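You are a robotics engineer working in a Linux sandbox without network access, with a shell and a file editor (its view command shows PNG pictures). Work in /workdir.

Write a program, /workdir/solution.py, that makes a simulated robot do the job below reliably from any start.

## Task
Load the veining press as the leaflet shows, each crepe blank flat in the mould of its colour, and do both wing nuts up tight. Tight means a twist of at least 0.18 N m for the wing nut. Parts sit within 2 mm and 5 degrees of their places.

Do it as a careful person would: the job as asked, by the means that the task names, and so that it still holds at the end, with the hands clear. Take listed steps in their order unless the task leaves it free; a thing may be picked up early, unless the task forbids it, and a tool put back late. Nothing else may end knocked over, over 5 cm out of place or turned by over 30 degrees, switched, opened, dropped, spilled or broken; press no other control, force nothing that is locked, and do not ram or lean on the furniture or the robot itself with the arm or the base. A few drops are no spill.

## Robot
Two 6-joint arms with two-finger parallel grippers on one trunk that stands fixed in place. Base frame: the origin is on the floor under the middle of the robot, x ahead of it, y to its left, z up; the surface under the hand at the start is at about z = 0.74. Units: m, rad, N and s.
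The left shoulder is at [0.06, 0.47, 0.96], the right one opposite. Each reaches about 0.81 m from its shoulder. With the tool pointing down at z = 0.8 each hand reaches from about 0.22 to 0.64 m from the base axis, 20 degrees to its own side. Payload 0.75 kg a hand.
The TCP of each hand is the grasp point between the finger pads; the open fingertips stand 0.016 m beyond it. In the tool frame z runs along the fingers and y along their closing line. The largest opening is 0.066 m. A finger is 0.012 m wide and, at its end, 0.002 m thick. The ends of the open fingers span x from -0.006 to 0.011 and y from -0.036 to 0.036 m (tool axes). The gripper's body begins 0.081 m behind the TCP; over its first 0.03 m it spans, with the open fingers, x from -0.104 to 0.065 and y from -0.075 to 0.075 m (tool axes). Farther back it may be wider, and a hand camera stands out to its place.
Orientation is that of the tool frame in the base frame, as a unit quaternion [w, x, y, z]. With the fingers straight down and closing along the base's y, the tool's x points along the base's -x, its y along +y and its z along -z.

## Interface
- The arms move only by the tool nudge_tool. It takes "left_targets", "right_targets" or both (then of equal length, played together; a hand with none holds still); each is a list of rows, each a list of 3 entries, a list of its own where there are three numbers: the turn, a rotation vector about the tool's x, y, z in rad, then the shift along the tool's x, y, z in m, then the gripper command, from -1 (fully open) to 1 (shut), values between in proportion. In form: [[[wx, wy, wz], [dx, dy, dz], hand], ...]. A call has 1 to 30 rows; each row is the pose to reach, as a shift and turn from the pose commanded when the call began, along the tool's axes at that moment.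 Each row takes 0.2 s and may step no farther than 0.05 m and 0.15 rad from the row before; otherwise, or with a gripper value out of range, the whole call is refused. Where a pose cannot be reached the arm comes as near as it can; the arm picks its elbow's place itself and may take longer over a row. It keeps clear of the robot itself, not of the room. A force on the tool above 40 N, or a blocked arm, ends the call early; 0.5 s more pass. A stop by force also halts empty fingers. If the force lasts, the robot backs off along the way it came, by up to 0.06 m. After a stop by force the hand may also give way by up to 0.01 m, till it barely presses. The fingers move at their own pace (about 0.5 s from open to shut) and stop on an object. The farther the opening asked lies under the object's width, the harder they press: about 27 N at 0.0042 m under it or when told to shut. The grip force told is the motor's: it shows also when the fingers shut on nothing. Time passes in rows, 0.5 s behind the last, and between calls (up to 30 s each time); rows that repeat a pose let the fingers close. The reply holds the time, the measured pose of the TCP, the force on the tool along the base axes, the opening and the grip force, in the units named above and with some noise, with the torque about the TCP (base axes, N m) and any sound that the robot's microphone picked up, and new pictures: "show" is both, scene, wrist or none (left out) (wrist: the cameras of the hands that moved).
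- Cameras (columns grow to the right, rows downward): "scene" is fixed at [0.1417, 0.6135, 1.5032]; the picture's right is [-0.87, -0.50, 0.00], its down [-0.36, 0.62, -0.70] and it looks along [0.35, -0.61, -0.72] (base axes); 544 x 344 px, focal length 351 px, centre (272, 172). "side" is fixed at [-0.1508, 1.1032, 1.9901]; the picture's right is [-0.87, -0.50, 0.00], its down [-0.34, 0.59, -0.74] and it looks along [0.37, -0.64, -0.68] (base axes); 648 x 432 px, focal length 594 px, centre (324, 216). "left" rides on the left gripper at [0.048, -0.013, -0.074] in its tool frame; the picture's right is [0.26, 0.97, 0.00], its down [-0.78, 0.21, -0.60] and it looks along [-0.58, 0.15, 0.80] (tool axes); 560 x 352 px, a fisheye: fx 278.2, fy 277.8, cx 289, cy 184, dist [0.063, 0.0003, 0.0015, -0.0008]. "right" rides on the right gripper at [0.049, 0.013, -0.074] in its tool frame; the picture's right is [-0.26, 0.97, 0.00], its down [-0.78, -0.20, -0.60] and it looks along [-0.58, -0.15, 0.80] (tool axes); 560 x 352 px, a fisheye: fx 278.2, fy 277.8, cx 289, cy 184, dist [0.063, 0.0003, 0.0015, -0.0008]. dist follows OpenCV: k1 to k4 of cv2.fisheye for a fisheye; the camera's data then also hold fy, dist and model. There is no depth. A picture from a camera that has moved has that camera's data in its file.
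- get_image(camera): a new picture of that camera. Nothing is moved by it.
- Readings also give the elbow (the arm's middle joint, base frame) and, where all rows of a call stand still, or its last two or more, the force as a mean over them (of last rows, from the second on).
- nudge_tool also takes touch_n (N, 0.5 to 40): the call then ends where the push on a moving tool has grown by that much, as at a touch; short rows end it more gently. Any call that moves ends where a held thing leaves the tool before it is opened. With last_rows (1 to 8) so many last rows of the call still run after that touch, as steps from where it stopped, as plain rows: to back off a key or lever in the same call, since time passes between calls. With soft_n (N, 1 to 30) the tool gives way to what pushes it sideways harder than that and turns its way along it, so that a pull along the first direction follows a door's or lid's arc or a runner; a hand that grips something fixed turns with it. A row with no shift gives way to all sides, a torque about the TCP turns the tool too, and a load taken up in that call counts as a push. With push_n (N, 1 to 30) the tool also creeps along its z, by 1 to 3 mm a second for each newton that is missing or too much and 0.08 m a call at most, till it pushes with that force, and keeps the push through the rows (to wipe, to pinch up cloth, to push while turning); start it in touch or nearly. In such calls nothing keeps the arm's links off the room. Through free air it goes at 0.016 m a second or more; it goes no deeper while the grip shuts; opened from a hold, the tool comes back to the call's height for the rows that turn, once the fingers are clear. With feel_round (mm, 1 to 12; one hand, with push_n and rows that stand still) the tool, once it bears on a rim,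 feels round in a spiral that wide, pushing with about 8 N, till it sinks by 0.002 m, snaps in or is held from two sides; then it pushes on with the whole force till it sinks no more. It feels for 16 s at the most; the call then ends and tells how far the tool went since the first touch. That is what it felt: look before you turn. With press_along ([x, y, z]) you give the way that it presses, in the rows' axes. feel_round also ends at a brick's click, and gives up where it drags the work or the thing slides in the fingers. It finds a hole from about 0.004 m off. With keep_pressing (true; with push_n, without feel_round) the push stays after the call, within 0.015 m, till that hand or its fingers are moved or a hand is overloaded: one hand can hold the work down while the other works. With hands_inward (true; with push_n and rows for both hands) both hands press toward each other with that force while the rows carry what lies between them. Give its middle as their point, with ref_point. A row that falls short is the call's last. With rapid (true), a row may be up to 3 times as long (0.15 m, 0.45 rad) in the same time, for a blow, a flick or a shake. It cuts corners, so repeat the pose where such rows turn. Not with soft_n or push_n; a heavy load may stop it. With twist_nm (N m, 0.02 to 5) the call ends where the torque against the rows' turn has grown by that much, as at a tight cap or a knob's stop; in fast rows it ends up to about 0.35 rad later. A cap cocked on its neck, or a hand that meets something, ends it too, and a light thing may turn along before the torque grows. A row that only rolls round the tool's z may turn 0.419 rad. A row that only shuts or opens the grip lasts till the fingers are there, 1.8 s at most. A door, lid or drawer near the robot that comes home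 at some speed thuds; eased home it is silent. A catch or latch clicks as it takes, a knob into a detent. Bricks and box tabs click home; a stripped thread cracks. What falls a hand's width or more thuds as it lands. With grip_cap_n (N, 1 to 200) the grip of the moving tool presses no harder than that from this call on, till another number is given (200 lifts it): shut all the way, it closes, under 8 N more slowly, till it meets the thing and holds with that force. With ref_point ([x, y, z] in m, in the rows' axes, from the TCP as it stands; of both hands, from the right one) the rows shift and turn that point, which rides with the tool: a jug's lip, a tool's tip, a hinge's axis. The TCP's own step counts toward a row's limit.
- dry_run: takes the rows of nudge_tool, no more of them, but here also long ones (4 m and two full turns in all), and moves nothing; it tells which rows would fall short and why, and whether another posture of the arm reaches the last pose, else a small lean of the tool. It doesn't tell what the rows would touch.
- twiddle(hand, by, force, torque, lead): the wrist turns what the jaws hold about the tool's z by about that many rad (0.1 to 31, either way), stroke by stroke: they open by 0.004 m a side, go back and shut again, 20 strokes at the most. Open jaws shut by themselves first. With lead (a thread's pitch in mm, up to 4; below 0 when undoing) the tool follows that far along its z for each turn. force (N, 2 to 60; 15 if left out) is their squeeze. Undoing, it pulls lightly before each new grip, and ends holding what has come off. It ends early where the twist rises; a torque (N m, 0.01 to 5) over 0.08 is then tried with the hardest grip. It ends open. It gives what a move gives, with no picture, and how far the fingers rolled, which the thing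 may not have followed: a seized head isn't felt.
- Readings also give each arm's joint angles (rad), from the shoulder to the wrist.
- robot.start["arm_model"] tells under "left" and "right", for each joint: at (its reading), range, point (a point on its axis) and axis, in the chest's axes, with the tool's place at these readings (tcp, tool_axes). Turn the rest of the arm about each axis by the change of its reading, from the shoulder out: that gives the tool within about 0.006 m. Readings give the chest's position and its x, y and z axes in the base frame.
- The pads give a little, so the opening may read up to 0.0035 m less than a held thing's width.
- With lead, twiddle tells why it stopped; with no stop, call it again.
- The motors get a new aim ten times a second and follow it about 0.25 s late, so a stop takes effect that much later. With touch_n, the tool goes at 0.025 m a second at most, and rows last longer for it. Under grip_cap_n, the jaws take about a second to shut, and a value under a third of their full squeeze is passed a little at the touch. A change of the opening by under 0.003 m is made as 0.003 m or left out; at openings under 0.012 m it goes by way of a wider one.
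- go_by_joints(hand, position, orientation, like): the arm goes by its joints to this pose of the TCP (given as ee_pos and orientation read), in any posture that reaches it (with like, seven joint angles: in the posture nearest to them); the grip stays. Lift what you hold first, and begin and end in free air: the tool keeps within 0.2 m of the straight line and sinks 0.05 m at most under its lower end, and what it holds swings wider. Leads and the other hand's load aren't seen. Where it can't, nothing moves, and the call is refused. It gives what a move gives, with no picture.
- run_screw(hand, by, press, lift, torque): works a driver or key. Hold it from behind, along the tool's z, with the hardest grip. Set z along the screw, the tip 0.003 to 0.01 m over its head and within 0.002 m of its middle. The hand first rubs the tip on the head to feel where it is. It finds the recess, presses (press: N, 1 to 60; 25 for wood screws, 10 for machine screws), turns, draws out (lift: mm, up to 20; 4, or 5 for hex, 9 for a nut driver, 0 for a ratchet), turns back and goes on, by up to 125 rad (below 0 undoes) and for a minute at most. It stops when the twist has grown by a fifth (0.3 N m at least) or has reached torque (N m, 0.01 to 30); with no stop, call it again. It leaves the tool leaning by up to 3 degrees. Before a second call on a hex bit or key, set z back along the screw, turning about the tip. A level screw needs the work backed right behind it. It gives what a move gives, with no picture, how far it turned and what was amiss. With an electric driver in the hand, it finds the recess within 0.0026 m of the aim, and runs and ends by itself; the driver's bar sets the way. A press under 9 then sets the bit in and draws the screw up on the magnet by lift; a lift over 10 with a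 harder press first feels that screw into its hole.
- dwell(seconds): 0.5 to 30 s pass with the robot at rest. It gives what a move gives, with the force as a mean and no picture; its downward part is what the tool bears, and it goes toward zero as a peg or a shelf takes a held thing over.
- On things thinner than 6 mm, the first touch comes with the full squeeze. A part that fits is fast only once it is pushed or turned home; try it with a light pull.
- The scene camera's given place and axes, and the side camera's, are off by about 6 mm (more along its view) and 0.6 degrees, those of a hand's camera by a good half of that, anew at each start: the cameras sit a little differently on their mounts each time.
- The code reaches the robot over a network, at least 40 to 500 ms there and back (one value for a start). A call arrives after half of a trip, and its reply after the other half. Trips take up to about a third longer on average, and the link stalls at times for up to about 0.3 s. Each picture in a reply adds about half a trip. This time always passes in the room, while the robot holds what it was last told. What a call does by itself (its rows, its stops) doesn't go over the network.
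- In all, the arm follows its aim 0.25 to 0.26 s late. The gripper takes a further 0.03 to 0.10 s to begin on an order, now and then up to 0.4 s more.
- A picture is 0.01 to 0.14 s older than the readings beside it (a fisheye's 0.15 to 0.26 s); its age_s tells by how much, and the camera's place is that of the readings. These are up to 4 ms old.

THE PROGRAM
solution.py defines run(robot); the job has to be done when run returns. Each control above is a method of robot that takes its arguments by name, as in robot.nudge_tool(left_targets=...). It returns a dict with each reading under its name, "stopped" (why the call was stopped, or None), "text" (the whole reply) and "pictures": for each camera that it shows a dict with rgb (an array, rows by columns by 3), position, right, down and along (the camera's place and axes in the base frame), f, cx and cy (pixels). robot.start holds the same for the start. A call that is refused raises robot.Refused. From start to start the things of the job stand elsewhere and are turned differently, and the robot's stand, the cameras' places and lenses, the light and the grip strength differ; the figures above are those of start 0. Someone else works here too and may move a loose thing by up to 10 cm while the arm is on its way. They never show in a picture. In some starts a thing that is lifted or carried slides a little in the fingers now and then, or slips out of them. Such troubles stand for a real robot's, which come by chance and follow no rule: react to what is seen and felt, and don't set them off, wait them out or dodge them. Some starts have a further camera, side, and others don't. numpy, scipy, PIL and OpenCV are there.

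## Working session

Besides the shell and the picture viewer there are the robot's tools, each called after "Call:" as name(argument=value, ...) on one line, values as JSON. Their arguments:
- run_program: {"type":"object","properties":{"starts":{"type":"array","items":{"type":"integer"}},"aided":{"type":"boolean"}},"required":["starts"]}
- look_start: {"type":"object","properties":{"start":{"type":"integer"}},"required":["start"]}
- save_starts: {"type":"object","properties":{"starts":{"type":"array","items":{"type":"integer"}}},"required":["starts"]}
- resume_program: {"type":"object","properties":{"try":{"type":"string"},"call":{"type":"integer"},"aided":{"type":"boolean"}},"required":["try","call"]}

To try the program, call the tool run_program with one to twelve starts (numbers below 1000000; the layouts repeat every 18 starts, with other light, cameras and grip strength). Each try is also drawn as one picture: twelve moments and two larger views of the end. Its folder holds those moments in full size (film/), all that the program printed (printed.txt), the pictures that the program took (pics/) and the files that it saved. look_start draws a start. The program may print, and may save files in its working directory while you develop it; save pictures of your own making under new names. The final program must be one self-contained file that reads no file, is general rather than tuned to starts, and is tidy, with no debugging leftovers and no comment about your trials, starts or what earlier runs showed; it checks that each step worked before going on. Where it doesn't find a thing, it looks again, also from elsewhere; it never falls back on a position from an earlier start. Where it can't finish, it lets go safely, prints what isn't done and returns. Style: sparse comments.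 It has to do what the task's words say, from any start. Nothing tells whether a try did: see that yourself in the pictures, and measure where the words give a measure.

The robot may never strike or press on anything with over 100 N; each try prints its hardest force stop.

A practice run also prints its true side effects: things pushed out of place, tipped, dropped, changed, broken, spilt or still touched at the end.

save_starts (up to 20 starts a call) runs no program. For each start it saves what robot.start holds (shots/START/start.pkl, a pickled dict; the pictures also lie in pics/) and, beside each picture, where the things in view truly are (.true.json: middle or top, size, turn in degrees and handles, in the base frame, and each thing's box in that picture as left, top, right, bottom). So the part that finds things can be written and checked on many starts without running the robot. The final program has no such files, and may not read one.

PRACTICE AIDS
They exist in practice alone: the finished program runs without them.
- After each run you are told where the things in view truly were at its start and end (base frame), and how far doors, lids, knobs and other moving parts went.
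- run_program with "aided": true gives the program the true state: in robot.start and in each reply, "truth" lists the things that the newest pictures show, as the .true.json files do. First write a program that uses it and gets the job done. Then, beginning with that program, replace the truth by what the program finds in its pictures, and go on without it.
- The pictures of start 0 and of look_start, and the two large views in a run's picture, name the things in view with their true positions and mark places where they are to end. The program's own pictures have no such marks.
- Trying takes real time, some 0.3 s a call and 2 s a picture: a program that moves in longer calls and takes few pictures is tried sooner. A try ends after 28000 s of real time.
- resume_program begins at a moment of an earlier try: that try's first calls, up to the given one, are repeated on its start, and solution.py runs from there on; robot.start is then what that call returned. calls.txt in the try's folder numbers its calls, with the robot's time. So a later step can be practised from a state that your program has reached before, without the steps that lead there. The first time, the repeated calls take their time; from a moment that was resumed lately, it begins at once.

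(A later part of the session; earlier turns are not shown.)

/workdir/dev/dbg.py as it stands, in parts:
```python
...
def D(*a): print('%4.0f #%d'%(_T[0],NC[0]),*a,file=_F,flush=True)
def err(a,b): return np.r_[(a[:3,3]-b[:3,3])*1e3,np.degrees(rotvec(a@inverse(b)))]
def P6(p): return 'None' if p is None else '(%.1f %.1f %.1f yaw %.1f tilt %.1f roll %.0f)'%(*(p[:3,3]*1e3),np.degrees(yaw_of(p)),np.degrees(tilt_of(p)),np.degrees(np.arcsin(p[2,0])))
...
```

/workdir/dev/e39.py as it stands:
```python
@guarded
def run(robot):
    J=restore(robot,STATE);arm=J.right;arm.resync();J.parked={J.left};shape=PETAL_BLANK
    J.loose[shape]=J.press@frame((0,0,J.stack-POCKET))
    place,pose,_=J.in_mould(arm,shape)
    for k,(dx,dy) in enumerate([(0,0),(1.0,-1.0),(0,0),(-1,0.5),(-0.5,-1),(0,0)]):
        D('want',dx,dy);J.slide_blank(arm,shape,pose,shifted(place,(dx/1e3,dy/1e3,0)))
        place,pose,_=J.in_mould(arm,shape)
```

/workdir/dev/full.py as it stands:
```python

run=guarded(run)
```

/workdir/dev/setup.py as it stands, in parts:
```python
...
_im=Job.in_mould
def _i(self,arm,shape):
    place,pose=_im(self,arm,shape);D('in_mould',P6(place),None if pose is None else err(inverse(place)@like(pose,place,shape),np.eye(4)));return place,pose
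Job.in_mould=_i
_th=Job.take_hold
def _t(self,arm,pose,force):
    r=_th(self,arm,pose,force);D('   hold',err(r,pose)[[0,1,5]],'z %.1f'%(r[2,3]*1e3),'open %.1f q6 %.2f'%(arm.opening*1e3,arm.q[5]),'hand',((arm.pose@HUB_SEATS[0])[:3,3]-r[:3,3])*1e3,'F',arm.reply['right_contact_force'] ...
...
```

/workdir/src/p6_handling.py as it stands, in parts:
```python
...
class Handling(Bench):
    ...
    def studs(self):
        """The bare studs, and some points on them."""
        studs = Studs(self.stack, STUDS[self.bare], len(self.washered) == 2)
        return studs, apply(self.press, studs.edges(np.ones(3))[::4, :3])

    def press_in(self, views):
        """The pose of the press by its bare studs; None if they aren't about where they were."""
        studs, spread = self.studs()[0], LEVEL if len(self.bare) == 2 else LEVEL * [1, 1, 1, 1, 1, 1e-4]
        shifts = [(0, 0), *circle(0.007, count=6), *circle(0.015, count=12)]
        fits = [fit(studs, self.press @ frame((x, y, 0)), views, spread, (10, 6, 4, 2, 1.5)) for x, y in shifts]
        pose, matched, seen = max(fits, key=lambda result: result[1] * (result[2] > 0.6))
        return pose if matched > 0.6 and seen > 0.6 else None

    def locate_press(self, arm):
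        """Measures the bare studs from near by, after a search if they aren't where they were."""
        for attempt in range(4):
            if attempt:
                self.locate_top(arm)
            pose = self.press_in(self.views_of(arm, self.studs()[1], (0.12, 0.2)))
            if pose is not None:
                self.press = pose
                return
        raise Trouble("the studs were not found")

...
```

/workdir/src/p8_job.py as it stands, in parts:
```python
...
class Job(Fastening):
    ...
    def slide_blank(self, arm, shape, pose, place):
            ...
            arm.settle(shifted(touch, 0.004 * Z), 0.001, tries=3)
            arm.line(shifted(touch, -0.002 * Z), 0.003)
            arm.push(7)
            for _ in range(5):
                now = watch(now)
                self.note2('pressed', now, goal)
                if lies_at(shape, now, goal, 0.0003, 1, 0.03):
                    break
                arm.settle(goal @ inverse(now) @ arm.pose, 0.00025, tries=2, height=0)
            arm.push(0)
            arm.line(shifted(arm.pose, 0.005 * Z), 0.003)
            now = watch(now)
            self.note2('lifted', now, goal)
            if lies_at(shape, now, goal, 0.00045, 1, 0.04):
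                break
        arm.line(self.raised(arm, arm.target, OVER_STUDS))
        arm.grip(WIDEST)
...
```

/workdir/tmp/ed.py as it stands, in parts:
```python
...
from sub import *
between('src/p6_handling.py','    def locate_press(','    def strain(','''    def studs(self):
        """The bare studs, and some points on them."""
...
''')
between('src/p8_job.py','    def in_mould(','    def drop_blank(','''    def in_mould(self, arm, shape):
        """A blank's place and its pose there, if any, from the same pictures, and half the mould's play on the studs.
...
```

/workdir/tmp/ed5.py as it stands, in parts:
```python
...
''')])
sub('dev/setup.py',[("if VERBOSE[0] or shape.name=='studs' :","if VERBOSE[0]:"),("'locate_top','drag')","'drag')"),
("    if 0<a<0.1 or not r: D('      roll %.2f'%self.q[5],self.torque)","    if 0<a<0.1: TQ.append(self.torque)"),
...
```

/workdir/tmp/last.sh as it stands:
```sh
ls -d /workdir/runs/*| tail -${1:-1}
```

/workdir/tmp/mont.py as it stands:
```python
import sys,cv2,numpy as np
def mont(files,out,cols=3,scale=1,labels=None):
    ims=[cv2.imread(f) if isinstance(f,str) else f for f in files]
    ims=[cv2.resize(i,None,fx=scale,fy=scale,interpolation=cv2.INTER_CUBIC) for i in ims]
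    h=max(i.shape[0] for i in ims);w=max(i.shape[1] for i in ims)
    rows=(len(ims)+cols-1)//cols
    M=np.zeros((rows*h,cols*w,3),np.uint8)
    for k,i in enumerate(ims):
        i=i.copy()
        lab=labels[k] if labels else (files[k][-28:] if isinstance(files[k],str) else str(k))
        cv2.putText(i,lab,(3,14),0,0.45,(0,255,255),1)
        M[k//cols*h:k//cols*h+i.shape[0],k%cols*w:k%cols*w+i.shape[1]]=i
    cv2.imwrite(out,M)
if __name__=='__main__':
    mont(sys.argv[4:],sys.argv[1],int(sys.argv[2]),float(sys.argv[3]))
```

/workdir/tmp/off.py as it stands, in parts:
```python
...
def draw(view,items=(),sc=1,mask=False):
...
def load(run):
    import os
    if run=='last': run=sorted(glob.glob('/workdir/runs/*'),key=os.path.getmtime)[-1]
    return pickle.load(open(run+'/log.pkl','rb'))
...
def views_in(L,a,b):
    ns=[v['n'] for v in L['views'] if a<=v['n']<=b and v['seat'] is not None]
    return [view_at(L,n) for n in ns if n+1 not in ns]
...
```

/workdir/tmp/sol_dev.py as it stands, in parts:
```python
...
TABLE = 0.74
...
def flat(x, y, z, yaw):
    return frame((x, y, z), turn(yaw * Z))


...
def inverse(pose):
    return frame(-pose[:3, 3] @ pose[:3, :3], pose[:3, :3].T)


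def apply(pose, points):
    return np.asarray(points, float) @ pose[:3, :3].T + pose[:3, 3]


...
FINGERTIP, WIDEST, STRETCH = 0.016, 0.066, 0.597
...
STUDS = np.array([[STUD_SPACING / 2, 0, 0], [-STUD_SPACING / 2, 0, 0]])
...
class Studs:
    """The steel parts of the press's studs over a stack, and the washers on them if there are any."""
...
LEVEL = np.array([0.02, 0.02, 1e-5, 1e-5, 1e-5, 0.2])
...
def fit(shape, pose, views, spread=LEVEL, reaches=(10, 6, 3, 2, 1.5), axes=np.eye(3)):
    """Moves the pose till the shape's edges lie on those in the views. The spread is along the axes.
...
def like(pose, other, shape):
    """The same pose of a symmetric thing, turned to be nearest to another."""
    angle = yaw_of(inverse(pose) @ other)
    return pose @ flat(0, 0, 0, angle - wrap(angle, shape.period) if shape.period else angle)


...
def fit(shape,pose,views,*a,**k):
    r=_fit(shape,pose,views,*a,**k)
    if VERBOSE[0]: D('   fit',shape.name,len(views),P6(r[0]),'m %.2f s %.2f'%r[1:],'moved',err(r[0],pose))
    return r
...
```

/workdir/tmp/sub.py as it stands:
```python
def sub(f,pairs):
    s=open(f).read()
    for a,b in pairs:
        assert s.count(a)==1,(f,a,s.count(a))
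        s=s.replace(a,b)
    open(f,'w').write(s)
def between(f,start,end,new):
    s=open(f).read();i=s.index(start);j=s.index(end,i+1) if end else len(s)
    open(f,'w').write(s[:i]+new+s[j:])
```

```bash
cd /workdir; python3 - <<'E'
import sys;sys.path.insert(0,'tmp')
from sub import *
sub('dev/setup.py',[("place,pose=_im(self,arm,shape);D('in_mould',P6(place),None if pose is None else err(inverse(place)@like(pose,place,shape),np.eye(4)));return place,pose","place,pose,play=_im(self,arm,shape);D('in_mould',P6(place),None if pose is None else err(inverse(place)@like(pose,place,shape),np.eye(4)),'play',play*1e3);return place,pose,play"),
("Job.in_mould=_i\n","Job.in_mould=_i\nJob.note2=lambda s,t,a,b:D('    ',t,err(a,b)[[0,1,5]],'tip z %.1f'%((apply(s.right.pose,(0,0,FINGERTIP))-a[:3,3])[2]*1e3))\n")])
E
./build.sh dev/dbg.py dev/setup.py dev/state.py dev/e39.py; python3 tmp/offs.py 058 060
```

```text
058_start10  lm0  0.0  0.0 lm  0.5 -0.9 pm0 -1.4  0.3 pm -0.9 -0.5 lbB  1.0 -1.7 pbB -0.5  0.9 lbM  0.5 -0.9 pbM  0.3  1.4 cov -1.4  0.3 pp  1.4 -0.3
058_start14  lm0 -0.3  0.9 lm  0.0  0.0 pm0 -0.3  0.9 pm -0.3  0.9 lbB -0.3  0.9 pbB  0.6  1.3 lbM -0.3  0.9 pbM  0.9  0.3 cov  0.3 -0.9 pp  0.3 -0.9
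058_start4   lm0 -1.1  0.9 lm -1.0 -0.1 pm0 -0.9 -1.1 pm -0.9 -1.1 lbB  0.0  0.0 pbB  0.1 -1.0 lbM  1.0  0.1 pbM  1.0  0.1 cov -1.1  0.9 pp -1.1  0.9
058_start5   lm0 -0.6  0.8 lm -2.0  1.0 pm0 -0.6  0.8 pm -1.4  0.2 lbB -1.2  1.6 pbB -0.6  0.8 lbM  0.8  0.6 pbM  0.8  0.6 cov -1.4  0.2 pp -0.8 -0.6
058_start9   lm0  0.0  0.0 lm  0.0  0.0 pm0  0.0  0.0 pm  0.0  0.0 lbB -0.2  1.0 pbB -1.2  0.7 lbM -0.2  1.0 pbM -1.2  0.7 cov  0.0  0.0 pp  0.0  0.0
060_start11  lm0  0.9  0.5 lm  0.9  0.5 pm0 -0.5  0.9 pm -0.5  0.9 lbB  0.0  0.0 pbB -0.9 -0.5 lbM -0.9 -0.5 pbM -0.4 -1.4 cov -0.5  0.9 pp  1.4 -0.4
060_start12  lm0 -0.3  1.0 lm -0.9 -0.3 pm0 -0.3  1.0 pm -0.9 -0.3 lbB -0.9 -0.3 pbB -0.9 -0.3 lbM  0.0  0.0 pbM  0.0  0.0 cov  0.3 -0.9 pp  0.3 -0.9
060_start16  lm0  0.0  0.0 lm  0.9  0.5 pm0  0.0  0.0 pm  0.9  0.5 lbB -0.5  0.9 pbB  0.4  1.4 lbM -1.4  0.4 pbM -0.5  0.9 cov  0.9  0.5 pp  0.0  0.0
060_start2   lm0  1.0  0.1 lm  0.0  0.0 pm0  0.0  0.0 pm  0.0  0.0 lbB  1.0  0.1 pbB -1.0 -0.1 lbM  1.0  0.1 pbM -1.0 -0.1 cov -0.1  1.0 pp  0.1 -1.0
060_start7   lm0 -1.0  0.1 lm  0.0 -1.0 pm0 -0.1 -1.0 pm  0.0 -1.0 lbB  0.0  0.0 pbB -1.0 -2.0 lbM  0.0  1.0 pbM -1.0 -1.0 cov  0.0  0.0 pp  0.0 -1.0
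060_start8   lm0 -1.0 -0.2 lm -1.0 -0.3 pm0 -0.7 -1.2 pm -0.7 -1.2 lbB -1.0 -0.3 pbB -0.7 -1.2 lbM  0.0  0.0 pbM  0.0  0.0 cov -1.2  0.7 pp -0.7 -1.2
lm0 mean [-0.2  0.4] rms [0.6 0.4]
lm mean [-0.2 -0.1] rms [0.8 0.4]
pm0 mean [-0.4  0.1] rms [0.4 0.7]
pm mean [-0.4 -0.2] rms [0.6 0.6]
lbB mean [-0.2  0.2] rms [0.6 0.8]
pbB mean [-0.5 -0. ] rms [0.7 1. ]
lbM mean [0.  0.3] rms [0.6 0.5]
pbM mean [-0.1  0.1] rms [0.6 0.7]
cov mean [-0.4  0.2] rms [0.7 0.5]
pp mean [ 0.1 -0.5] rms [0.6 0.7]
```

Call:
resume_program(try="060_start7", call=444, aided=true)

```text
start 7: the program ran to its end; ended at 1613 s after 364 calls; force stops 0; side effects: none; picture: runs/065_start7/film.png
truly, at the start (base frame, m): veining press base middle [0.591, 0.035, 0.788], turned -55.0 degrees; leaf mould middle [0.567, 0.282, 0.773], turned -84.0 degrees; wired leaf blank middle [0.691, -0.347, 0.767], turned -90.0 degrees; petal mould middle [0.416, 0.266, 0.773], turned -84.0 degrees; wired petal blank middle [0.626, -0.347, 0.767], turned -90.0 degrees; cover mould middle [0.643, 0.29, 0.773], turned -84.0 degrees; pressure plate middle [0.492, 0.274, 0.773], turned -84.0 degrees; thick washer middle [0.491, -0.287, 0.767], turned -90.0 degrees; thick washer middle [0.491, -0.407, 0.767], turned -90.0 degrees; wing nut middle [0.608, -0.166, 0.748], turned -178.0 degrees; wing nut middle [0.511, -0.357, 0.766], turned 68.0 degrees; blank board middle [0.591, -0.347, 0.755], turned -90.0 degrees; mould board middle [0.529, 0.278, 0.753], turned -84.0 degrees; blue linen napkin middle [0.527, -0.61, 0.76], its own corners [[0.514, -0.612, 0.741], [0.455, -0.666, 0.741], [0.544, -0.642, 0.787], [0.643, -0.587, 0.741]], 16% lying open
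truly, at the end (base frame, m): veining press base middle [0.311, -0.043, 0.788], turned -176.0 degrees; leaf mould middle [0.31, -0.043, 0.769], turned -176.0 degrees; petal mould middle [0.311, -0.042, 0.783], turned -176.0 degrees; wired petal blank middle [0.311, -0.043, 0.787], turned 4.0 degrees; cover mould middle [0.643, 0.29, 0.773], turned -84.0 degrees; pressure plate middle [0.492, 0.274, 0.773], turned -84.0 degrees; thick washer middle [0.451, -0.291, 0.767], turned -95.0 degrees; thick washer middle [0.44, -0.411, 0.767], turned -95.0 degrees; wing nut middle [0.608, -0.166, 0.748], turned -178.0 degrees; wing nut middle [0.466, -0.361, 0.766], turned 63.0 degrees; mould board middle [0.529, 0.278, 0.753], turned -84.0 degrees; yellow t-shirt middle [0.568, 0.568, 0.775], its own corners (two of the hem, then the upper outer ends) [[0.628, 0.593, 0.741], [0.578, 0.546, 0.741], [0.464, 0.58, 0.742], [0.544, 0.608, 0.741]], the middle of its top edge [0.553, 0.589, 0.817], 17% lying open; blank board middle [0.545, -0.361, 0.755], turned -95.0 degrees
```

```bash
cd /workdir; cat $(sh tmp/last.sh)/dbg.txt | cut -c1-170
```

```text
1079 #11 in_mould (306.1 -42.4 786.3 yaw 4.3 tilt 0.0 roll 0) [-0.34  0.99  0.48 -0.33  0.07  0.19] play [ 0.05  0.28 -0.  ]
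1079 #11 want 0 0
1098 #20      pressed [-0.38  1.48  0.15] tip z 2.8
1102 #23      pressed [-0.63 -0.25 -0.14] tip z 2.8
1105 #26      pressed [-0.22  0.28 -0.08] tip z 2.9
1109 #29      pressed [-0.29  0.21 -0.12] tip z 2.9
1112 #32      pressed [-0.32  0.2  -0.  ] tip z 2.9
1118 #37      lifted [-0.61 -0.59 -0.49] tip z 5.8
1124 #41      pressed [-0.34 -0.25  0.15] tip z 2.8
1127 #44      pressed [-0.17  0.01  0.18] tip z 2.9
1131 #47      lifted [ 0.3  -0.39  0.07] tip z 5.4
1137 #52      pressed [0.41 0.55 0.35] tip z 2.8
1141 #55      pressed [ 0.32 -0.03 -0.06] tip z 2.8
1144 #58      pressed [ 0.2  -0.06 -0.1 ] tip z 2.8
1148 #61      lifted [ 0.31 -0.62 -0.2 ] tip z 6.0
1153 #65      pressed [ 2.23 -0.06 -0.27] tip z 3.1
1157 #68      pressed [-0.39 -0.82 -0.04] tip z 2.9
1160 #71      pressed [ 0.18 -0.08 -0.01] tip z 3.0
1164 #74      lifted [ 0.41  0.22 -0.05] tip z 5.9
1190 #86 in_mould (306.2 -42.1 786.1 yaw 4.4 tilt 0.0 roll 0) [ 1.05 -0.13  0.5   0.11  0.98 -0.24] play [-0.06  0.04 -0.  ]
1190 #86 want 1.0 -1.0
1211 #97      pressed [ 1.07  1.8  -0.72] tip z 3.2
1215 #100      pressed [ 0.53  0.58 -0.75] tip z 7.5
1218 #103      pressed [ 0.6  0.6 -0.8] tip z 6.8
1222 #106      pressed [ 0.7   0.58 -0.81] tip z 6.3
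1226 #109      pressed [ 0.58  0.55 -0.82] tip z 5.6
1233 #115      lifted [ 0.57  0.5  -0.75] tip z 8.1
1241 #121      pressed [ 1.47  1.23 -0.86] tip z 3.5
1244 #124      pressed [ 0.16  0.49 -0.39] tip z 3.2
1248 #127      pressed [ 0.33 -0.86 -0.34] tip z 3.3
1252 #130      pressed [-0.38 -0.35 -0.19] tip z 3.1
1254 #132      pressed [-0.07 -0.22 -0.3 ] tip z 3.2
1258 #135      lifted [ 0.15 -0.03 -0.36] tip z 8.6
1277 #144 in_mould (306.0 -42.1 786.2 yaw 4.4 tilt 0.0 roll 0) [ 0.88 -1.01  0.44  1.01 -0.4  -0.28] play [ 0.05 -0.03 -0.  ]
1277 #144 want 0 0
1296 #153      pressed [ 0.97 -1.26 -0.45] tip z 3.2
1300 #157      pressed [ 0.62 -1.02 -0.31] tip z 3.2
1304 #160      pressed [ 0.85 -0.63 -0.49] tip z 3.3
1308 #163      pressed [ 0.4  -0.86 -0.12] tip z 3.3
1311 #166      pressed [0.58 0.22 0.03] tip z 3.2
1318 #172      lifted [ 0.13 -0.81  0.01] tip z 6.5
1325 #177      pressed [ 1.04  0.52 -0.16] tip z 3.1
1328 #180      pressed [ 0.42  0.01 -0.13] tip z 3.1
1332 #183      pressed [ 0.47 -0.02 -0.05] tip z 3.1
1336 #186      pressed [ 0.41 -0.02 -0.05] tip z 3.1
1339 #189      pressed [ 0.28 -0.04 -0.14] tip z 3.1
1343 #192      lifted [-0.21 -0.22 -0.31] tip z 7.3
1363 #201 in_mould (306.2 -42.0 786.1 yaw 4.4 tilt 0.0 roll 0) [-0.49 -0.22  0.48  1.36 -0.83 -0.58] play [ 0.13  0.08 -0.  ]
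1363 #201 want -1 0.5
1378 #209      pressed [ 0.29 -0.82 -0.59] tip z 3.2
1382 #212      pressed [ 0.3  -0.31 -0.6 ] tip z 3.1
1386 #215      pressed [ 0.05 -0.26 -0.57] tip z 3.2
1391 #219      lifted [ 0.19 -0.66 -0.57] tip z 8.1
1396 #223      pressed [ 0.57  0.43 -0.48] tip z 3.3
1399 #226      pressed [-0.08  0.06 -0.2 ] tip z 3.1
1403 #229      lifted [-0.94 -0.4  -0.44] tip z 6.6
1408 #233      pressed [-0.68 -0.37 -0.47] tip z 3.3
1414 #238      pressed [ 1.64  0.03 -1.3 ] tip z 3.3
1418 #241      pressed [ 1.24 -0.27 -1.16] tip z 3.2
1421 #244      pressed [ 0.43 -0.49 -0.64] tip z 3.2
1425 #247      pressed [-0.1  -0.57 -0.71] tip z 3.2
1430 #251      lifted [-0.19  0.12  0.06] tip z 6.3
1452 #262 in_mould (305.8 -42.1 786.0 yaw 4.4 tilt 0.0 roll 0) [-1.44  0.78  0.64  0.18 -1.04  0.29] play [ 0.2  -0.02 -0.  ]
1452 #262 want -0.5 -1
1469 #270      pressed [-0.89  1.69  0.12] tip z 3.3
1472 #273      pressed [-0.55 -0.29  0.04] tip z 3.2
1476 #276      pressed [-0.29  0.09  0.1 ] tip z 3.2
1480 #279      lifted [-0.91  0.06  0.04] tip z 5.1
1485 #283      pressed [-0.44 -0.88  0.13] tip z 3.5
1488 #286      pressed [-0.27 -0.62 -0.02] tip z 3.4
1492 #289      pressed [-0.29 -0.49 -0.14] tip z 3.5
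1495 #292      pressed [-0.04 -0.34 -0.01] tip z 3.5
1499 #295      pressed [ 0.23 -0.1  -0.03] tip z 3.5
1503 #298      lifted [ 0.25 -0.15  0.11] tip z 6.3
1527 #309 in_mould (305.9 -42.1 785.9 yaw 4.4 tilt 0.0 roll 0) [-0.15 -1.17  0.65  0.66 -0.11  0.16] play [ 0.22  0.09 -0.  ]
1527 #309 want 0 0
1548 #319      pressed [-0.39 -1.23  0.04] tip z 3.5
1552 #323      pressed [ 0.33  0.61 -0.1 ] tip z 3.5
1556 #326      pressed [ 0.49  0.75 -0.13] tip z 3.6
1559 #329      pressed [ 0.14 -0.27 -0.25] tip z 3.6
1563 #332      pressed [-0.24 -0.45 -0.21] tip z 3.2
1569 #337      lifted [-0.23 -0.94 -0.26] tip z 6.6
1574 #341      pressed [ 0.64  0.27 -0.29] tip z 3.5
1579 #345      pressed [ 0.18 -0.76  0.13] tip z 3.5
1582 #348      pressed [-0.42 -0.27 -0.2 ] tip z 3.5
1585 #350      pressed [-0.08 -0.09  0.  ] tip z 3.3
1589 #353      lifted [ 0.25 -0.11 -0.02] tip z 6.4
1613 #364 in_mould (306.1 -41.7 786.0 yaw 4.3 tilt 0.0 roll 0) [-0.29 -0.2   0.48  0.79 -0.64  0.23] play [-0.07 -0.37 -0.  ]
1613 #364 cpu 20 MB 166
```

```bash
cd /workdir; python3 - <<'E'
import sys;sys.path.insert(0,'tmp')
from sub import *
sub('src/p6_handling.py',[]) 
sub('src/p8_job.py',[("0.00025, tries=2, height=0)","0.00025, tries=2)")])
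E
f=runs/060_start2/dbg.txt; grep -n -B9 -A6 '!!' $f | cut -c1-190
```

```text
79- 950 #407 TRUTH [('veining pres', [313.0, -33.0, 788.0], -5.0, 0), ('petal mould', [313.0, -33.0, 783.0], 175.0, 0), ('wired petal ', [312.0, -33.0, 787.0], -6.0, 0)]
80- 965 #414 measure left cover mould -> (676.4 227.9 766.1 yaw 92.5 tilt 0.2 roll -0)
81- 965 #414 pick cover mould at (676.4 227.9 766.1 yaw 92.5 tilt 0.2 roll -0) toolz [ 0.21 -0.29 -0.93] tooly [-0.98 -0.04 -0.21] seat [13.72  0.44 22.39]
82- 983 #426    held cover mould m 0.93 moved [-0.39  0.81 -0.04  0.48 -0.13 -0.25]
83- 983 #426    picked open 50.6 vs plan [-0.12  1.04  0.35  0.49 -0.52  0.03]
84- 996 #430    held cover mould m 0.92 moved [ 0.29 -0.61  0.92  3.74 -0.65  1.08]
85-1008 #437 measure left petal mould -> (313.5 -35.3 776.0 yaw 174.6 tilt 0.0 roll 0)
86-1008 #437 locate_top left (313.5 -35.3 740.0 yaw 174.6 tilt 0.0 roll 0) moved [ 0.   -1.78  0.14] strain 0.005
87-1015 #441 locate_press left (313.5 -35.3 740.0 yaw 174.6 tilt 0.0 roll -0) moved [ 0.05 -1.83  0.15] strain 0.005
88:1022 #443 !! TROUBLE the left arm does not reach
89-1038 #451 put_aside left -> None
90-1039 #452 recover left -> None
91-1051 #459 measure left cover mould -> (339.6 425.4 739.2 yaw -0.4 tilt 0.2 roll 0)
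92-1051 #459 pick cover mould at (339.6 425.4 739.2 yaw -0.4 tilt 0.2 roll 0) toolz [-0.1  0.  -1. ] tooly [0.01 1.   0.  ] seat [-0.21  0.   18.09]
93-1066 #468    picked open 49.1 vs plan [ 1.01 -0.07 -0.54  0.37  0.17  0.11]
94-1083 #474 locate_press left (313.9 -35.4 740.0 yaw 174.5 tilt 0.0 roll 0) moved [ 0.31 -0.12 -0.07] strain 0.006
95-1102 #489    at [-0.3   0.39  1.54 -0.3   0.6   1.01] open 49.1
96-1105 #491    at [-0.48  0.15 -9.48 -0.47  0.88 -9.89] open 49.1
97-1128 #503 measure left cover mould -> (312.7 -35.0 789.9 yaw -5.6 tilt 0.3 roll -0)
98-1128 #503 == stack_plate_cover_mould OK
99-1137 #507 measure left pressure plate -> (524.4 221.3 766.2 yaw 92.6 tilt 0.2 roll -0)
100-1137 #507 pick pressure plate at (524.4 221.3 766.2 yaw 92.6 tilt 0.2 roll -0) toolz [ 0.   -0.1  -0.99] tooly [-1.   -0.05  0.  ] seat [ 0.3   0.   13.01]
101-1156 #518   STOP left stopped in row 5 (left hand): the held thing left the tool; the commanded pose is now the measured one
102:1158 #520 !! TROUBLE the pressure plate is not in the fingers as it was
103-1164 #524 recover left -> None
104-1173 #529 measure left pressure plate -> (524.2 222.4 766.1 yaw 93.3 tilt 0.8 roll -0)
105-1173 #529 pick pressure plate at (524.2 222.4 766.1 yaw 93.3 tilt 0.8 roll -0) toolz [-0.01 -0.1  -0.99] tooly [-1.   -0.06  0.01] seat [ 0.3   0.   13.01]
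106-1191 #540    held pressure plate m 0.93 moved [ 1.09 -0.33 -0.97  0.85 -0.06  0.03]
107-1191 #540    picked open 51.0 vs plan [ 0.34 -0.15 -1.6   0.74 -0.32  0.12]
108-1206 #545    held: LOST
--
132-1378 #639 measure right washer -> (379.3 -39.6 818.8 yaw 46.1 tilt 2.2 roll 2)
133-1378 #639 == put_washer_1 OK
134-1398 #648 measure right wing nut -> (634.4 -377.2 766.3 yaw -178.5 tilt 90.0 roll -18)
135-1398 #648 pick wing nut at (634.4 -377.2 766.3 yaw -178.5 tilt 90.0 roll -18) toolz [ 0.3   0.01 -0.96] tooly [ 0.03 -1.   -0.  ] seat [ 0.03  6.   16.  ]
136-1419 #658    held wing nut m 0.83 moved [ 2.09 -0.7   2.47 -0.21 -8.93 -2.37]
137-1419 #658    picked open 10.7 vs plan [ 1.49 -0.85  3.03  0.18 -9.7  -2.44]
138-1422 #659   STOP right stopped in row 14 (right hand): the held thing left the tool; the commanded pose is now the measured one
139-1423 #660 measure right pressure plate TROUBLE the right arm was stopped on its way
140-1423 #660 put_aside right TROUBLE the right arm was stopped on its way
141:1423 #660 !! TROUBLE the right arm was stopped on its way
142-1428 #664 recover right -> None
143-1444 #673 measure right wing nut -> None
144-1467 #682 measure right wing nut -> (499.1 -96.7 752.8 yaw 105.4 tilt 122.0 roll -0)
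145-1467 #682 find right wing nut -> (499.1 -96.7 752.8 yaw 105.4 tilt 122.0 roll -0)
146-1467 #682 pick wing nut at (499.1 -96.7 752.8 yaw 105.4 tilt 122.0 roll -0) toolz [-0.16  0.16 -0.97] tooly [ 0.96  0.26 -0.11] seat [-0.26 -5.4  13.44]
147-1491 #695    held wing nut m 0.80 moved [ 0.77 -1.01  3.75  0.26 -2.86  2.23]
--
150-1505 #700 measure right pressure plate -> (313.4 -33.3 804.0 yaw 174.0 tilt 0.0 roll 0)
151-1505 #700 locate_top right (313.4 -33.3 740.0 yaw 174.0 tilt 0.0 roll 0) moved [-0.42  0.04 -0.46] strain 0.003
152-1505 #700 setting_down nut (313.4 -33.3 821.6 yaw 164.6 tilt 26.8 roll -8) toolz [-0.02  0.89 -0.45] q [ 0.78  0.56  2.06  1.97  0.8  -0.99]
153-1522 #708 put_aside right -> None
154-1540 #717 measure right wing nut -> (311.7 -40.2 817.9 yaw -23.0 tilt 0.0 roll 0)
155-1540 #717 pick wing nut at (311.7 -40.2 817.9 yaw -23.0 tilt 0.0 roll 0) toolz [ 0.  0. -1.] tooly [0.39 0.92 0.  ] seat [ 0.  0. 19.]
156-1564 #729    picked open 14.7 vs plan [-0.68  0.1   1.26  0.05  0.08 -0.67]
157-1574 #734 locate_press right (314.0 -33.5 740.0 yaw 174.3 tilt 0.0 roll 0) moved [ 0.63 -0.22  0.36] strain 0.004
158-1587 #738    held wing nut m 0.61 moved [-0.55  0.19 -1.34 -1.84 -4.84 19.51]
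159:1587 #738 !! TROUBLE the right arm does not reach
160-1603 #745    held wing nut m 0.75 moved [-1.13 -0.83  3.    2.43  3.81  3.48]
161-1603 #745 measure right pressure plate -> (313.1 -34.4 804.0 yaw 174.5 tilt 0.0 roll 0)
162-1603 #745 locate_top right (313.1 -34.4 740.0 yaw 174.5 tilt 0.0 roll 0) moved [-0.87 -0.88  0.12] strain 0.004
163-1603 #745 setting_down nut (313.1 -34.4 818.0 yaw 39.5 tilt 0.0 roll -0) toolz [-0.04 -0.   -1.  ] q [ 1.04  0.66  1.32  0.01  1.17 -0.05]
164-1619 #753 put_aside right -> None
165-1620 #754 recover right -> None
```

```bash
cd /workdir; for s in 8 12; do f=runs/060_start$s/dbg.txt; grep -n -B10 -A6 '!!' $f | cut -c1-190; echo ======; done
```

```text
165-1696 #897    at [-0.5  -0.31 -1.69] open 15.0
166-1700 #900    at [0.26 0.13 1.96] open 15.0
167-1703 #903    held wing nut m 0.77 moved [-0.71  0.54 -0.99 -1.47 -6.38 -1.5 ]
168-1703 #903    at [ 2.52 -0.23 -0.85] open 15.0
169-1712 #911    at [ 0.17 -0.2   2.25] open 15.0
170-1714 #913    at [ 1.76  0.06 -1.87] open 15.0
171-1727 #920    held wing nut m 0.78 moved [-0.44 -0.13 -0.98 -0.1  -3.95 -0.32]
172-1727 #920 locate_press right (315.4 1.1 740.0 yaw 167.4 tilt 0.0 roll 0) moved [-0.54 -0.25 -0.  ] strain 0.008
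173-1742 #930    at [0.2  0.12 2.8 ] open 15.0
174-1745 #932    at [ 0.64  0.22 -7.18] open 15.3
175:1745 #932 !! TROUBLE a wing nut has tipped in the fingers
176-1757 #938 measure right pressure plate -> (320.4 -3.8 804.0 yaw 165.4 tilt 0.0 roll 0)
177-1757 #938 locate_top right (320.4 -3.8 740.0 yaw 165.4 tilt 0.0 roll 0) moved [ 4.97 -4.93 -2.02] strain 0.004
178-1757 #938 setting_down nut (320.4 -3.8 818.9 yaw 176.7 tilt 0.0 roll 0) toolz [-0.36  0.   -0.93] q [0.99 0.96 0.83 0.22 1.52 1.  ]
179-1772 #947 put_aside right -> None
180-1772 #948 recover right -> None
181-1786 #955 measure right wing nut -> (320.4 -3.5 817.8 yaw 177.0 tilt 0.0 roll 0)
======
92-1195 #515 == put_washer_0 OK
93-1206 #519 measure right washer -> (426.1 -371.0 767.3 yaw -94.3 tilt 0.5 roll 0)
94-1206 #519 pick washer at (426.1 -371.0 767.3 yaw -94.3 tilt 0.5 roll 0) toolz [ 0.01 -0.01 -1.  ] tooly [ 1.   -0.08  0.01] seat [ 0.   0.  13.5]
95-1224 #528    picked open 22.8 vs plan [-0.57 -0.11  0.76 -0.91 -0.88  0.24]
96-1245 #536 measure right pressure plate -> (315.6 -13.4 804.0 yaw 163.2 tilt 0.0 roll 0)
97-1245 #536 locate_top right (315.6 -13.4 740.0 yaw 163.2 tilt 0.0 roll 0) moved [ 0.09 -0.17  0.14] strain -0.009
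98-1265 #545 measure right pressure plate -> (315.4 -13.5 804.0 yaw 163.2 tilt 0.0 roll -0)
99-1265 #545 locate_top right (315.4 -13.5 740.0 yaw 163.2 tilt 0.0 roll -0) moved [-0.24 -0.11 -0.03] strain -0.009
100-1287 #553 measure right pressure plate -> (315.5 -13.3 804.0 yaw 163.3 tilt 0.0 roll 0)
101-1287 #553 locate_top right (315.5 -13.3 740.0 yaw 163.3 tilt 0.0 roll 0) moved [0.09 0.13 0.1 ] strain -0.009
102:1299 #557 !! TROUBLE the studs were not found
103-1318 #565 put_aside right -> None
104-1320 #566 recover right -> None
105-1331 #572 measure right washer -> (301.5 -359.4 741.4 yaw 30.3 tilt 0.6 roll 0)
106-1331 #572 pick washer at (301.5 -359.4 741.4 yaw 30.3 tilt 0.6 roll 0) toolz [-0.    0.01 -1.  ] tooly [-0.5   0.86  0.01] seat [ 0.  0. 17.]
107-1348 #581    picked open 22.7 vs plan [ 0.39 -0.01  0.26 -0.27 -1.38  0.  ]
108-1369 #591 measure right pressure plate -> (315.3 -13.5 804.0 yaw 163.2 tilt 0.0 roll -0)
======
```

```bash
cd /workdir; sed -n '86,92p;108,125p' runs/060_start12/dbg.txt | cut -c1-190; cat tmp/off.py; sed -n '150,165p' runs/060_start8/dbg.txt | cut -c1-150
```

```text
1127 #481 pick washer at (435.4 -251.3 767.0 yaw -98.0 tilt 1.4 roll 1) toolz [ 0.01 -0.02 -1.  ] tooly [ 0.99 -0.14  0.01] seat [ 0.   0.  13.5]
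1145 #492    picked open 22.8 vs plan [-0.1  -0.1   0.73 -0.93  0.25  0.08]
1162 #497 locate_press right (315.5 -13.2 740.0 yaw 163.1 tilt 0.0 roll 0) moved [0.04 1.23 0.06] strain -0.009
1174 #503    at [0.23 0.22 2.37] open 22.8
1177 #505    at [ 0.67  0.09 -6.49] open 22.8
1195 #515 measure right washer -> (251.8 5.6 818.7 yaw 84.0 tilt 0.3 roll -0)
1195 #515 == put_washer_0 OK
1369 #591 measure right pressure plate -> (315.3 -13.5 804.0 yaw 163.2 tilt 0.0 roll -0)
1369 #591 locate_top right (315.3 -13.5 740.0 yaw 163.2 tilt 0.0 roll -0) moved [-0.21 -0.13 -0.14] strain -0.009
1392 #599 measure right pressure plate -> (315.2 -13.3 804.0 yaw 163.3 tilt 0.0 roll 0)
1392 #599 locate_top right (315.2 -13.3 740.0 yaw 163.3 tilt 0.0 roll 0) moved [-0.06  0.2   0.1 ] strain -0.009
1413 #608 measure right pressure plate -> (315.3 -13.5 804.0 yaw 163.3 tilt 0.0 roll -0)
1413 #608 locate_top right (315.3 -13.5 740.0 yaw 163.3 tilt 0.0 roll -0) moved [ 0.07 -0.2   0.01] strain -0.009
1427 #613 locate_press right (315.3 -13.2 740.0 yaw 162.9 tilt 0.0 roll -0) moved [-0.16  0.17 -0.42] strain -0.009
1435 #617    at [ 0.22 -0.1   0.97] open 22.6
1438 #619    at [ 0.48  0.05 -6.92] open 22.6
1459 #630 measure right washer -> (378.2 -33.2 818.8 yaw 62.6 tilt 1.3 roll -0)
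1459 #630 == put_washer_1 OK
1473 #636 measure right wing nut -> (524.1 -249.7 766.0 yaw 153.8 tilt 89.9 roll -17)
1473 #636 pick wing nut at (524.1 -249.7 766.0 yaw 153.8 tilt 89.9 roll -17) toolz [ 0.27 -0.13 -0.96] tooly [-0.44 -0.9  -0.  ] seat [ 0.01  6.   16.  ]
1495 #646    held wing nut m 0.94 moved [ 2.81  0.07 -0.    0.   -0.    1.53]
1495 #646    picked open 10.8 vs plan [ 2.41 -0.34  0.13  0.31 -0.37  1.62]
1505 #650 measure right pressure plate -> (315.1 -13.2 804.0 yaw 163.2 tilt 0.0 roll 0)
1505 #650 locate_top right (315.1 -13.2 740.0 yaw 163.2 tilt 0.0 roll 0) moved [-0.24 -0.05  0.3 ] strain -0.009
1505 #650 setting_down nut (315.1 -13.2 821.6 yaw -174.3 tilt 27.0 roll 0) toolz [-0.08  0.89 -0.45] q [0.8  0.6  1.96 1.87 0.82 2.22]
import pickle,sys,time,glob
sys.path.insert(0,'/workdir/tmp')
from mont import mont
for f in sorted(glob.glob('/workdir/src/p[0-4]*.py')): exec(compile(open(f).read(),f,'exec'))
np.set_printoptions(precision=2,suppress=True,linewidth=200)
def err(a,b): return np.r_[(a[:3,3]-b[:3,3])*1e3,np.degrees(rotvec(a@inverse(b)))]
class R:
    def __init__(s,start): s.start=start
def draw(view,items=(),sc=1,mask=False):
    im=np.clip(view.image[...,::-1]*170,0,255).astype(np.uint8)
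    if mask: im[view.clear<0.5]=(80,0,80)
    im=cv2.resize(im,None,fx=sc,fy=sc,interpolation=cv2.INTER_CUBIC)
    for shape,pose in items:
        E=shape.edges(apply(inverse(pose),view.place()[:3,3]))
        for u in view.project(apply(pose,E[:,:3])):
            x,y=np.round((u+.5)*sc-.5).astype(int)
            if 0<=x<im.shape[1] and 0<=y<im.shape[0]: im[y,x]=(0,0,255) if shape.colour not in('magenta',) else (255,255,0)
    return im
class FakeArm(Arm):
    def __init__(s,d,errors=None):
        s.side=d['side'];s.sign=1 if s.side=='left' else -1;s.shoulder=np.array([0.06,0.47*s.sign,0.96]);s.errors=d['errors'] if errors is None else errors
        s.errors=np.pad(s.errors,(0,21-len(s.errors)))
        s.seat=d['seat'];s.table_tones=d['tones'];s.opening=d['opening']
        s.q=d['q'] if 'q' in d else solve_joints(s.shoulder,camera_of(d['pic'])@inverse(s.seat))
def load(run):
    import os
    if run=='last': run=sorted(glob.glob('/workdir/runs/*'),key=os.path.getmtime)[-1]
    return pickle.load(open(run+'/log.pkl','rb'))
def view_at(L,n,side=None,errors=None):
    d=[v for v in L['views'] if v['n']<=n and v['seat'] is not None and side in(None,v['side'])][-1]
    if np.ndim(d['pic']['rgb'])<3: d=dict(d,pic=dict(d['pic'],rgb=cv2.imdecode(d['pic']['rgb'],1)))
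    v=View(d['pic'],FakeArm(d,errors));v.n=d['n'];v.opening=d['opening'];return v
def views_in(L,a,b):
    ns=[v['n'] for v in L['views'] if a<=v['n']<=b and v['seat'] is not None]
    return [view_at(L,n) for n in ns if n+1 not in ns]
def crop(view,items,centre,half,sc):
    im=draw(view,items,sc);u=((view.project(np.array(centre))+.5)*sc).astype(int);h=half*sc
    im=cv2.copyMakeBorder(im,h,h,h,h,0);u=np.clip(u,0,[im.shape[1]-2*h,im.shape[0]-2*h]);return im[u[1]:u[1]+2*h,u[0]:u[0]+2*h]
1580 #838 == put_nut_0 OK
1596 #845 measure right wing nut -> (502.4 -421.8 766.3 yaw -72.2 tilt 89.9 roll 19)
1596 #845 pick wing nut at (502.4 -421.8 766.3 yaw -72.2 tilt 89.9 roll 19) toolz [ 0.09 -0.28 -0.96] tooly [ 0.95  0.31 -0.  ] seat [-0.14  6.   16. 
1610 #854    held wing nut m 0.77 moved [ 3.03 -1.22 -0.01  0.   -0.   -1.29]
1610 #854    picked open 10.8 vs plan [ 2.79 -0.24  0.88 -0.11 -0.37 -1.59]
1622 #859 measure right pressure plate -> (315.0 0.6 804.0 yaw 167.4 tilt 0.0 roll -0)
1622 #859 locate_top right (315.0 0.6 740.0 yaw 167.4 tilt 0.0 roll -0) moved [0.08 2.45 2.73] strain 0.007
1622 #859 setting_down nut (315.0 0.6 821.6 yaw -170.3 tilt 27.0 roll 1) toolz [-0.12  0.88 -0.45] q [0.84 0.62 1.92 1.77 0.74 2.22]
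1640 #867 put_aside right -> None
1656 #875 measure right wing nut -> (314.9 -3.3 817.9 yaw -174.0 tilt 0.0 roll 0)
1656 #875 pick wing nut at (314.9 -3.3 817.9 yaw -174.0 tilt 0.0 roll 0) toolz [ 0.  0. -1.] tooly [-0.11  0.99  0.  ] seat [ 0.  0. 19.]
1670 #883    picked open 15.0 vs plan [ 0.55 -0.02  0.97 -0.04  0.17 -0.16]
1680 #887 locate_press right (316.0 1.3 740.0 yaw 167.4 tilt 0.0 roll 0) moved [1.   0.73 0.  ] strain 0.008
1693 #894    at [ 0.13 -0.18  1.36] open 15.0
1696 #897    held wing nut m 0.76 moved [ -1.35   0.04  -1.3    0.27 -11.05  -0.69]
1696 #897    at [-0.5  -0.31 -1.69] open 15.0
```

```bash
cd /workdir; cat > tmp/s12.py <<'E'
from off import *
L=load('/workdir/runs/060_start12')
press=flat(.3155,-.0134,TABLE,np.radians(163.2))
studs=Studs(0.078,STUDS,False)
ims=[]
for a,b in((529,532),(537,540),(546,549),(554,557),(582,586),(592,595),(600,603),(609,613)):
    vs=views_in(L,a,b)
    spread=LEVEL
    pose,m,s=fit(studs,press,vs,spread,(10,6,4,2,1.5))
    print(a,b,[v.n for v in vs],err(pose,press),'m %.2f s %.2f'%(m,s),[['%.2f'%x for x in fit(studs,press,[v],spread,(10,6,4,2,1.5))[1:]] for v in vs])
    if a in(529,546,554):
        ims+= [draw(v,[(studs,press)],1) for v in vs[-2:]]
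cv2.imwrite('/workdir/tmp/a.png',np.vstack([np.hstack(ims[i:i+2]) for i in range(0,len(ims),2)]))
E
cd tmp; python3 s12.py
```

```text
529 532 [530, 532] [-0.28  0.28  0.   -0.   -0.   -0.28] m 0.60 s 0.93 [['0.86', '1.00'], ['0.41', '0.86']]
537 540 [538, 540] [ 0.3   0.4  -0.    0.    0.   -0.19] m 0.51 s 0.79 [['0.74', '0.73'], ['0.46', '0.86']]
546 549 [547, 549] [ 0.14 -0.09  0.   -0.   -0.   -0.14] m 0.55 s 0.93 [['0.82', '1.00'], ['0.36', '0.86']]
554 557 [555, 557] [-0.03  0.36  0.    0.    0.   -0.1 ] m 0.58 s 0.92 [['0.74', '0.96'], ['0.46', '0.86']]
582 586 [583, 585] [ 0.15  0.56  0.    0.   -0.   -0.48] m 0.56 s 0.94 [['0.76', '1.00'], ['0.40', '0.87']]
592 595 [593, 595] [-0.01  0.47 -0.    0.    0.   -0.09] m 0.57 s 0.96 [['0.79', '1.00'], ['0.58', '0.93']]
600 603 [602] [0.13 0.12 0.   0.   0.   0.13] m 0.79 s 1.00 [['0.79', '1.00']]
609 613 [611, 613] [-0.19  0.24  0.   -0.   -0.   -0.32] m 0.68 s 0.97 [['0.63', '0.94'], ['0.82', '1.00']]
```

View /workdir/tmp/a.png

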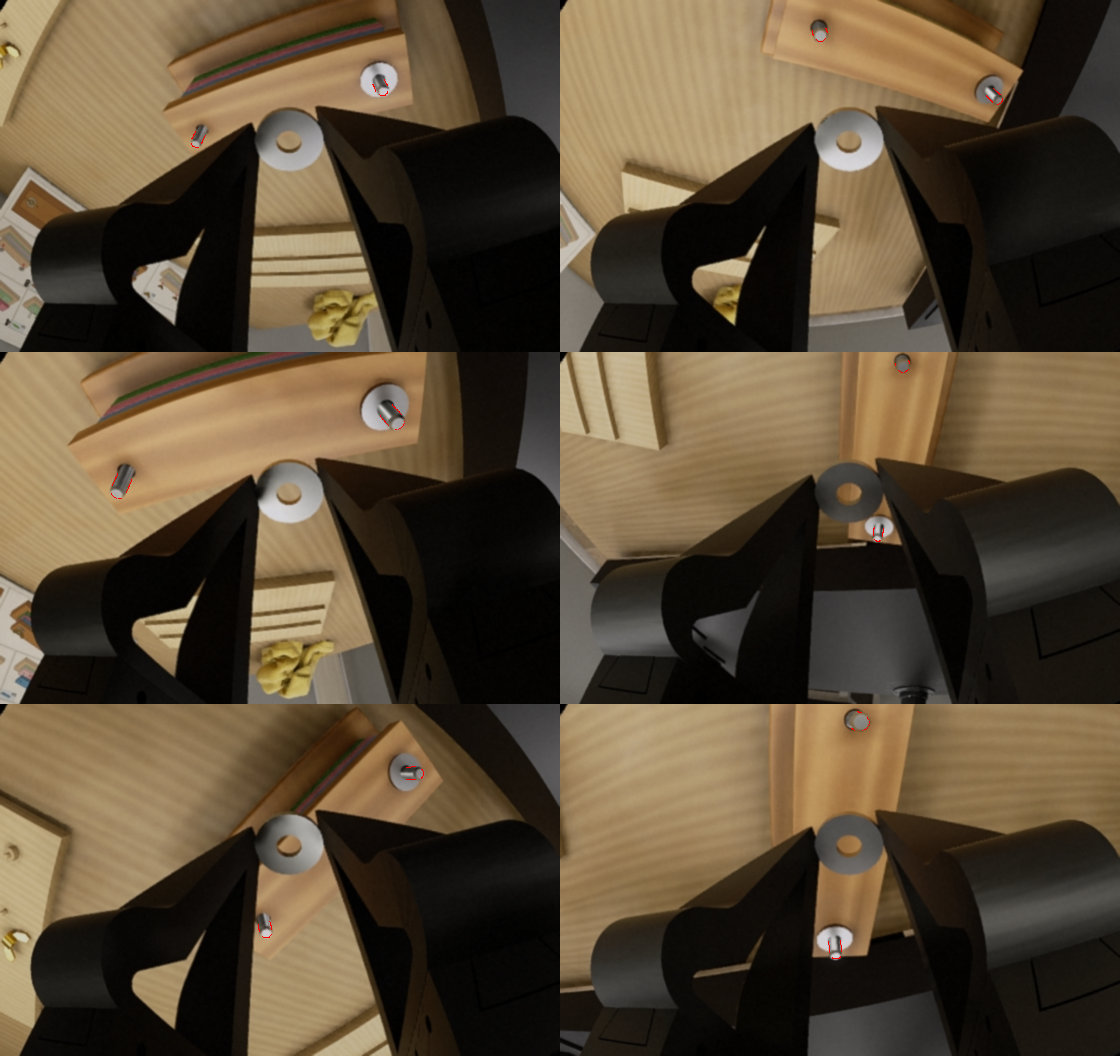

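```bash
cd /workdir; python3 - <<'E'
import sys;sys.path.insert(0,'tmp')
from sub import *
sub('src/p6_handling.py',[('''        """The bare studs, and some points on them."""
        studs = Studs(self.stack, STUDS[self.bare], len(self.washered) == 2)
''','''        """The studs that the next parts go over, and some points on them."""
        washers = len(self.washered) == 2
        studs = Studs(self.stack, STUDS[[k for k in self.bare if washers or k not in self.washered]], washers)
'''),
('''        studs, spread = self.studs()[0], LEVEL if len(self.bare) == 2 else LEVEL * [1, 1, 1, 1, 1, 1e-4]
''','''        studs, _ = self.studs()
        spread = LEVEL if len(studs.feet) == 2 else LEVEL * [1, 1, 1, 1, 1, 1e-4]
'''),
('"""The pose of the press by its bare studs;','"""The pose of the press by its studs;'),
('"""Measures the bare studs from near by','"""Measures the studs from near by')])
E
./build.sh dev/dbg.py dev/setup.py dev/full.py
```

```text
(no output)
```

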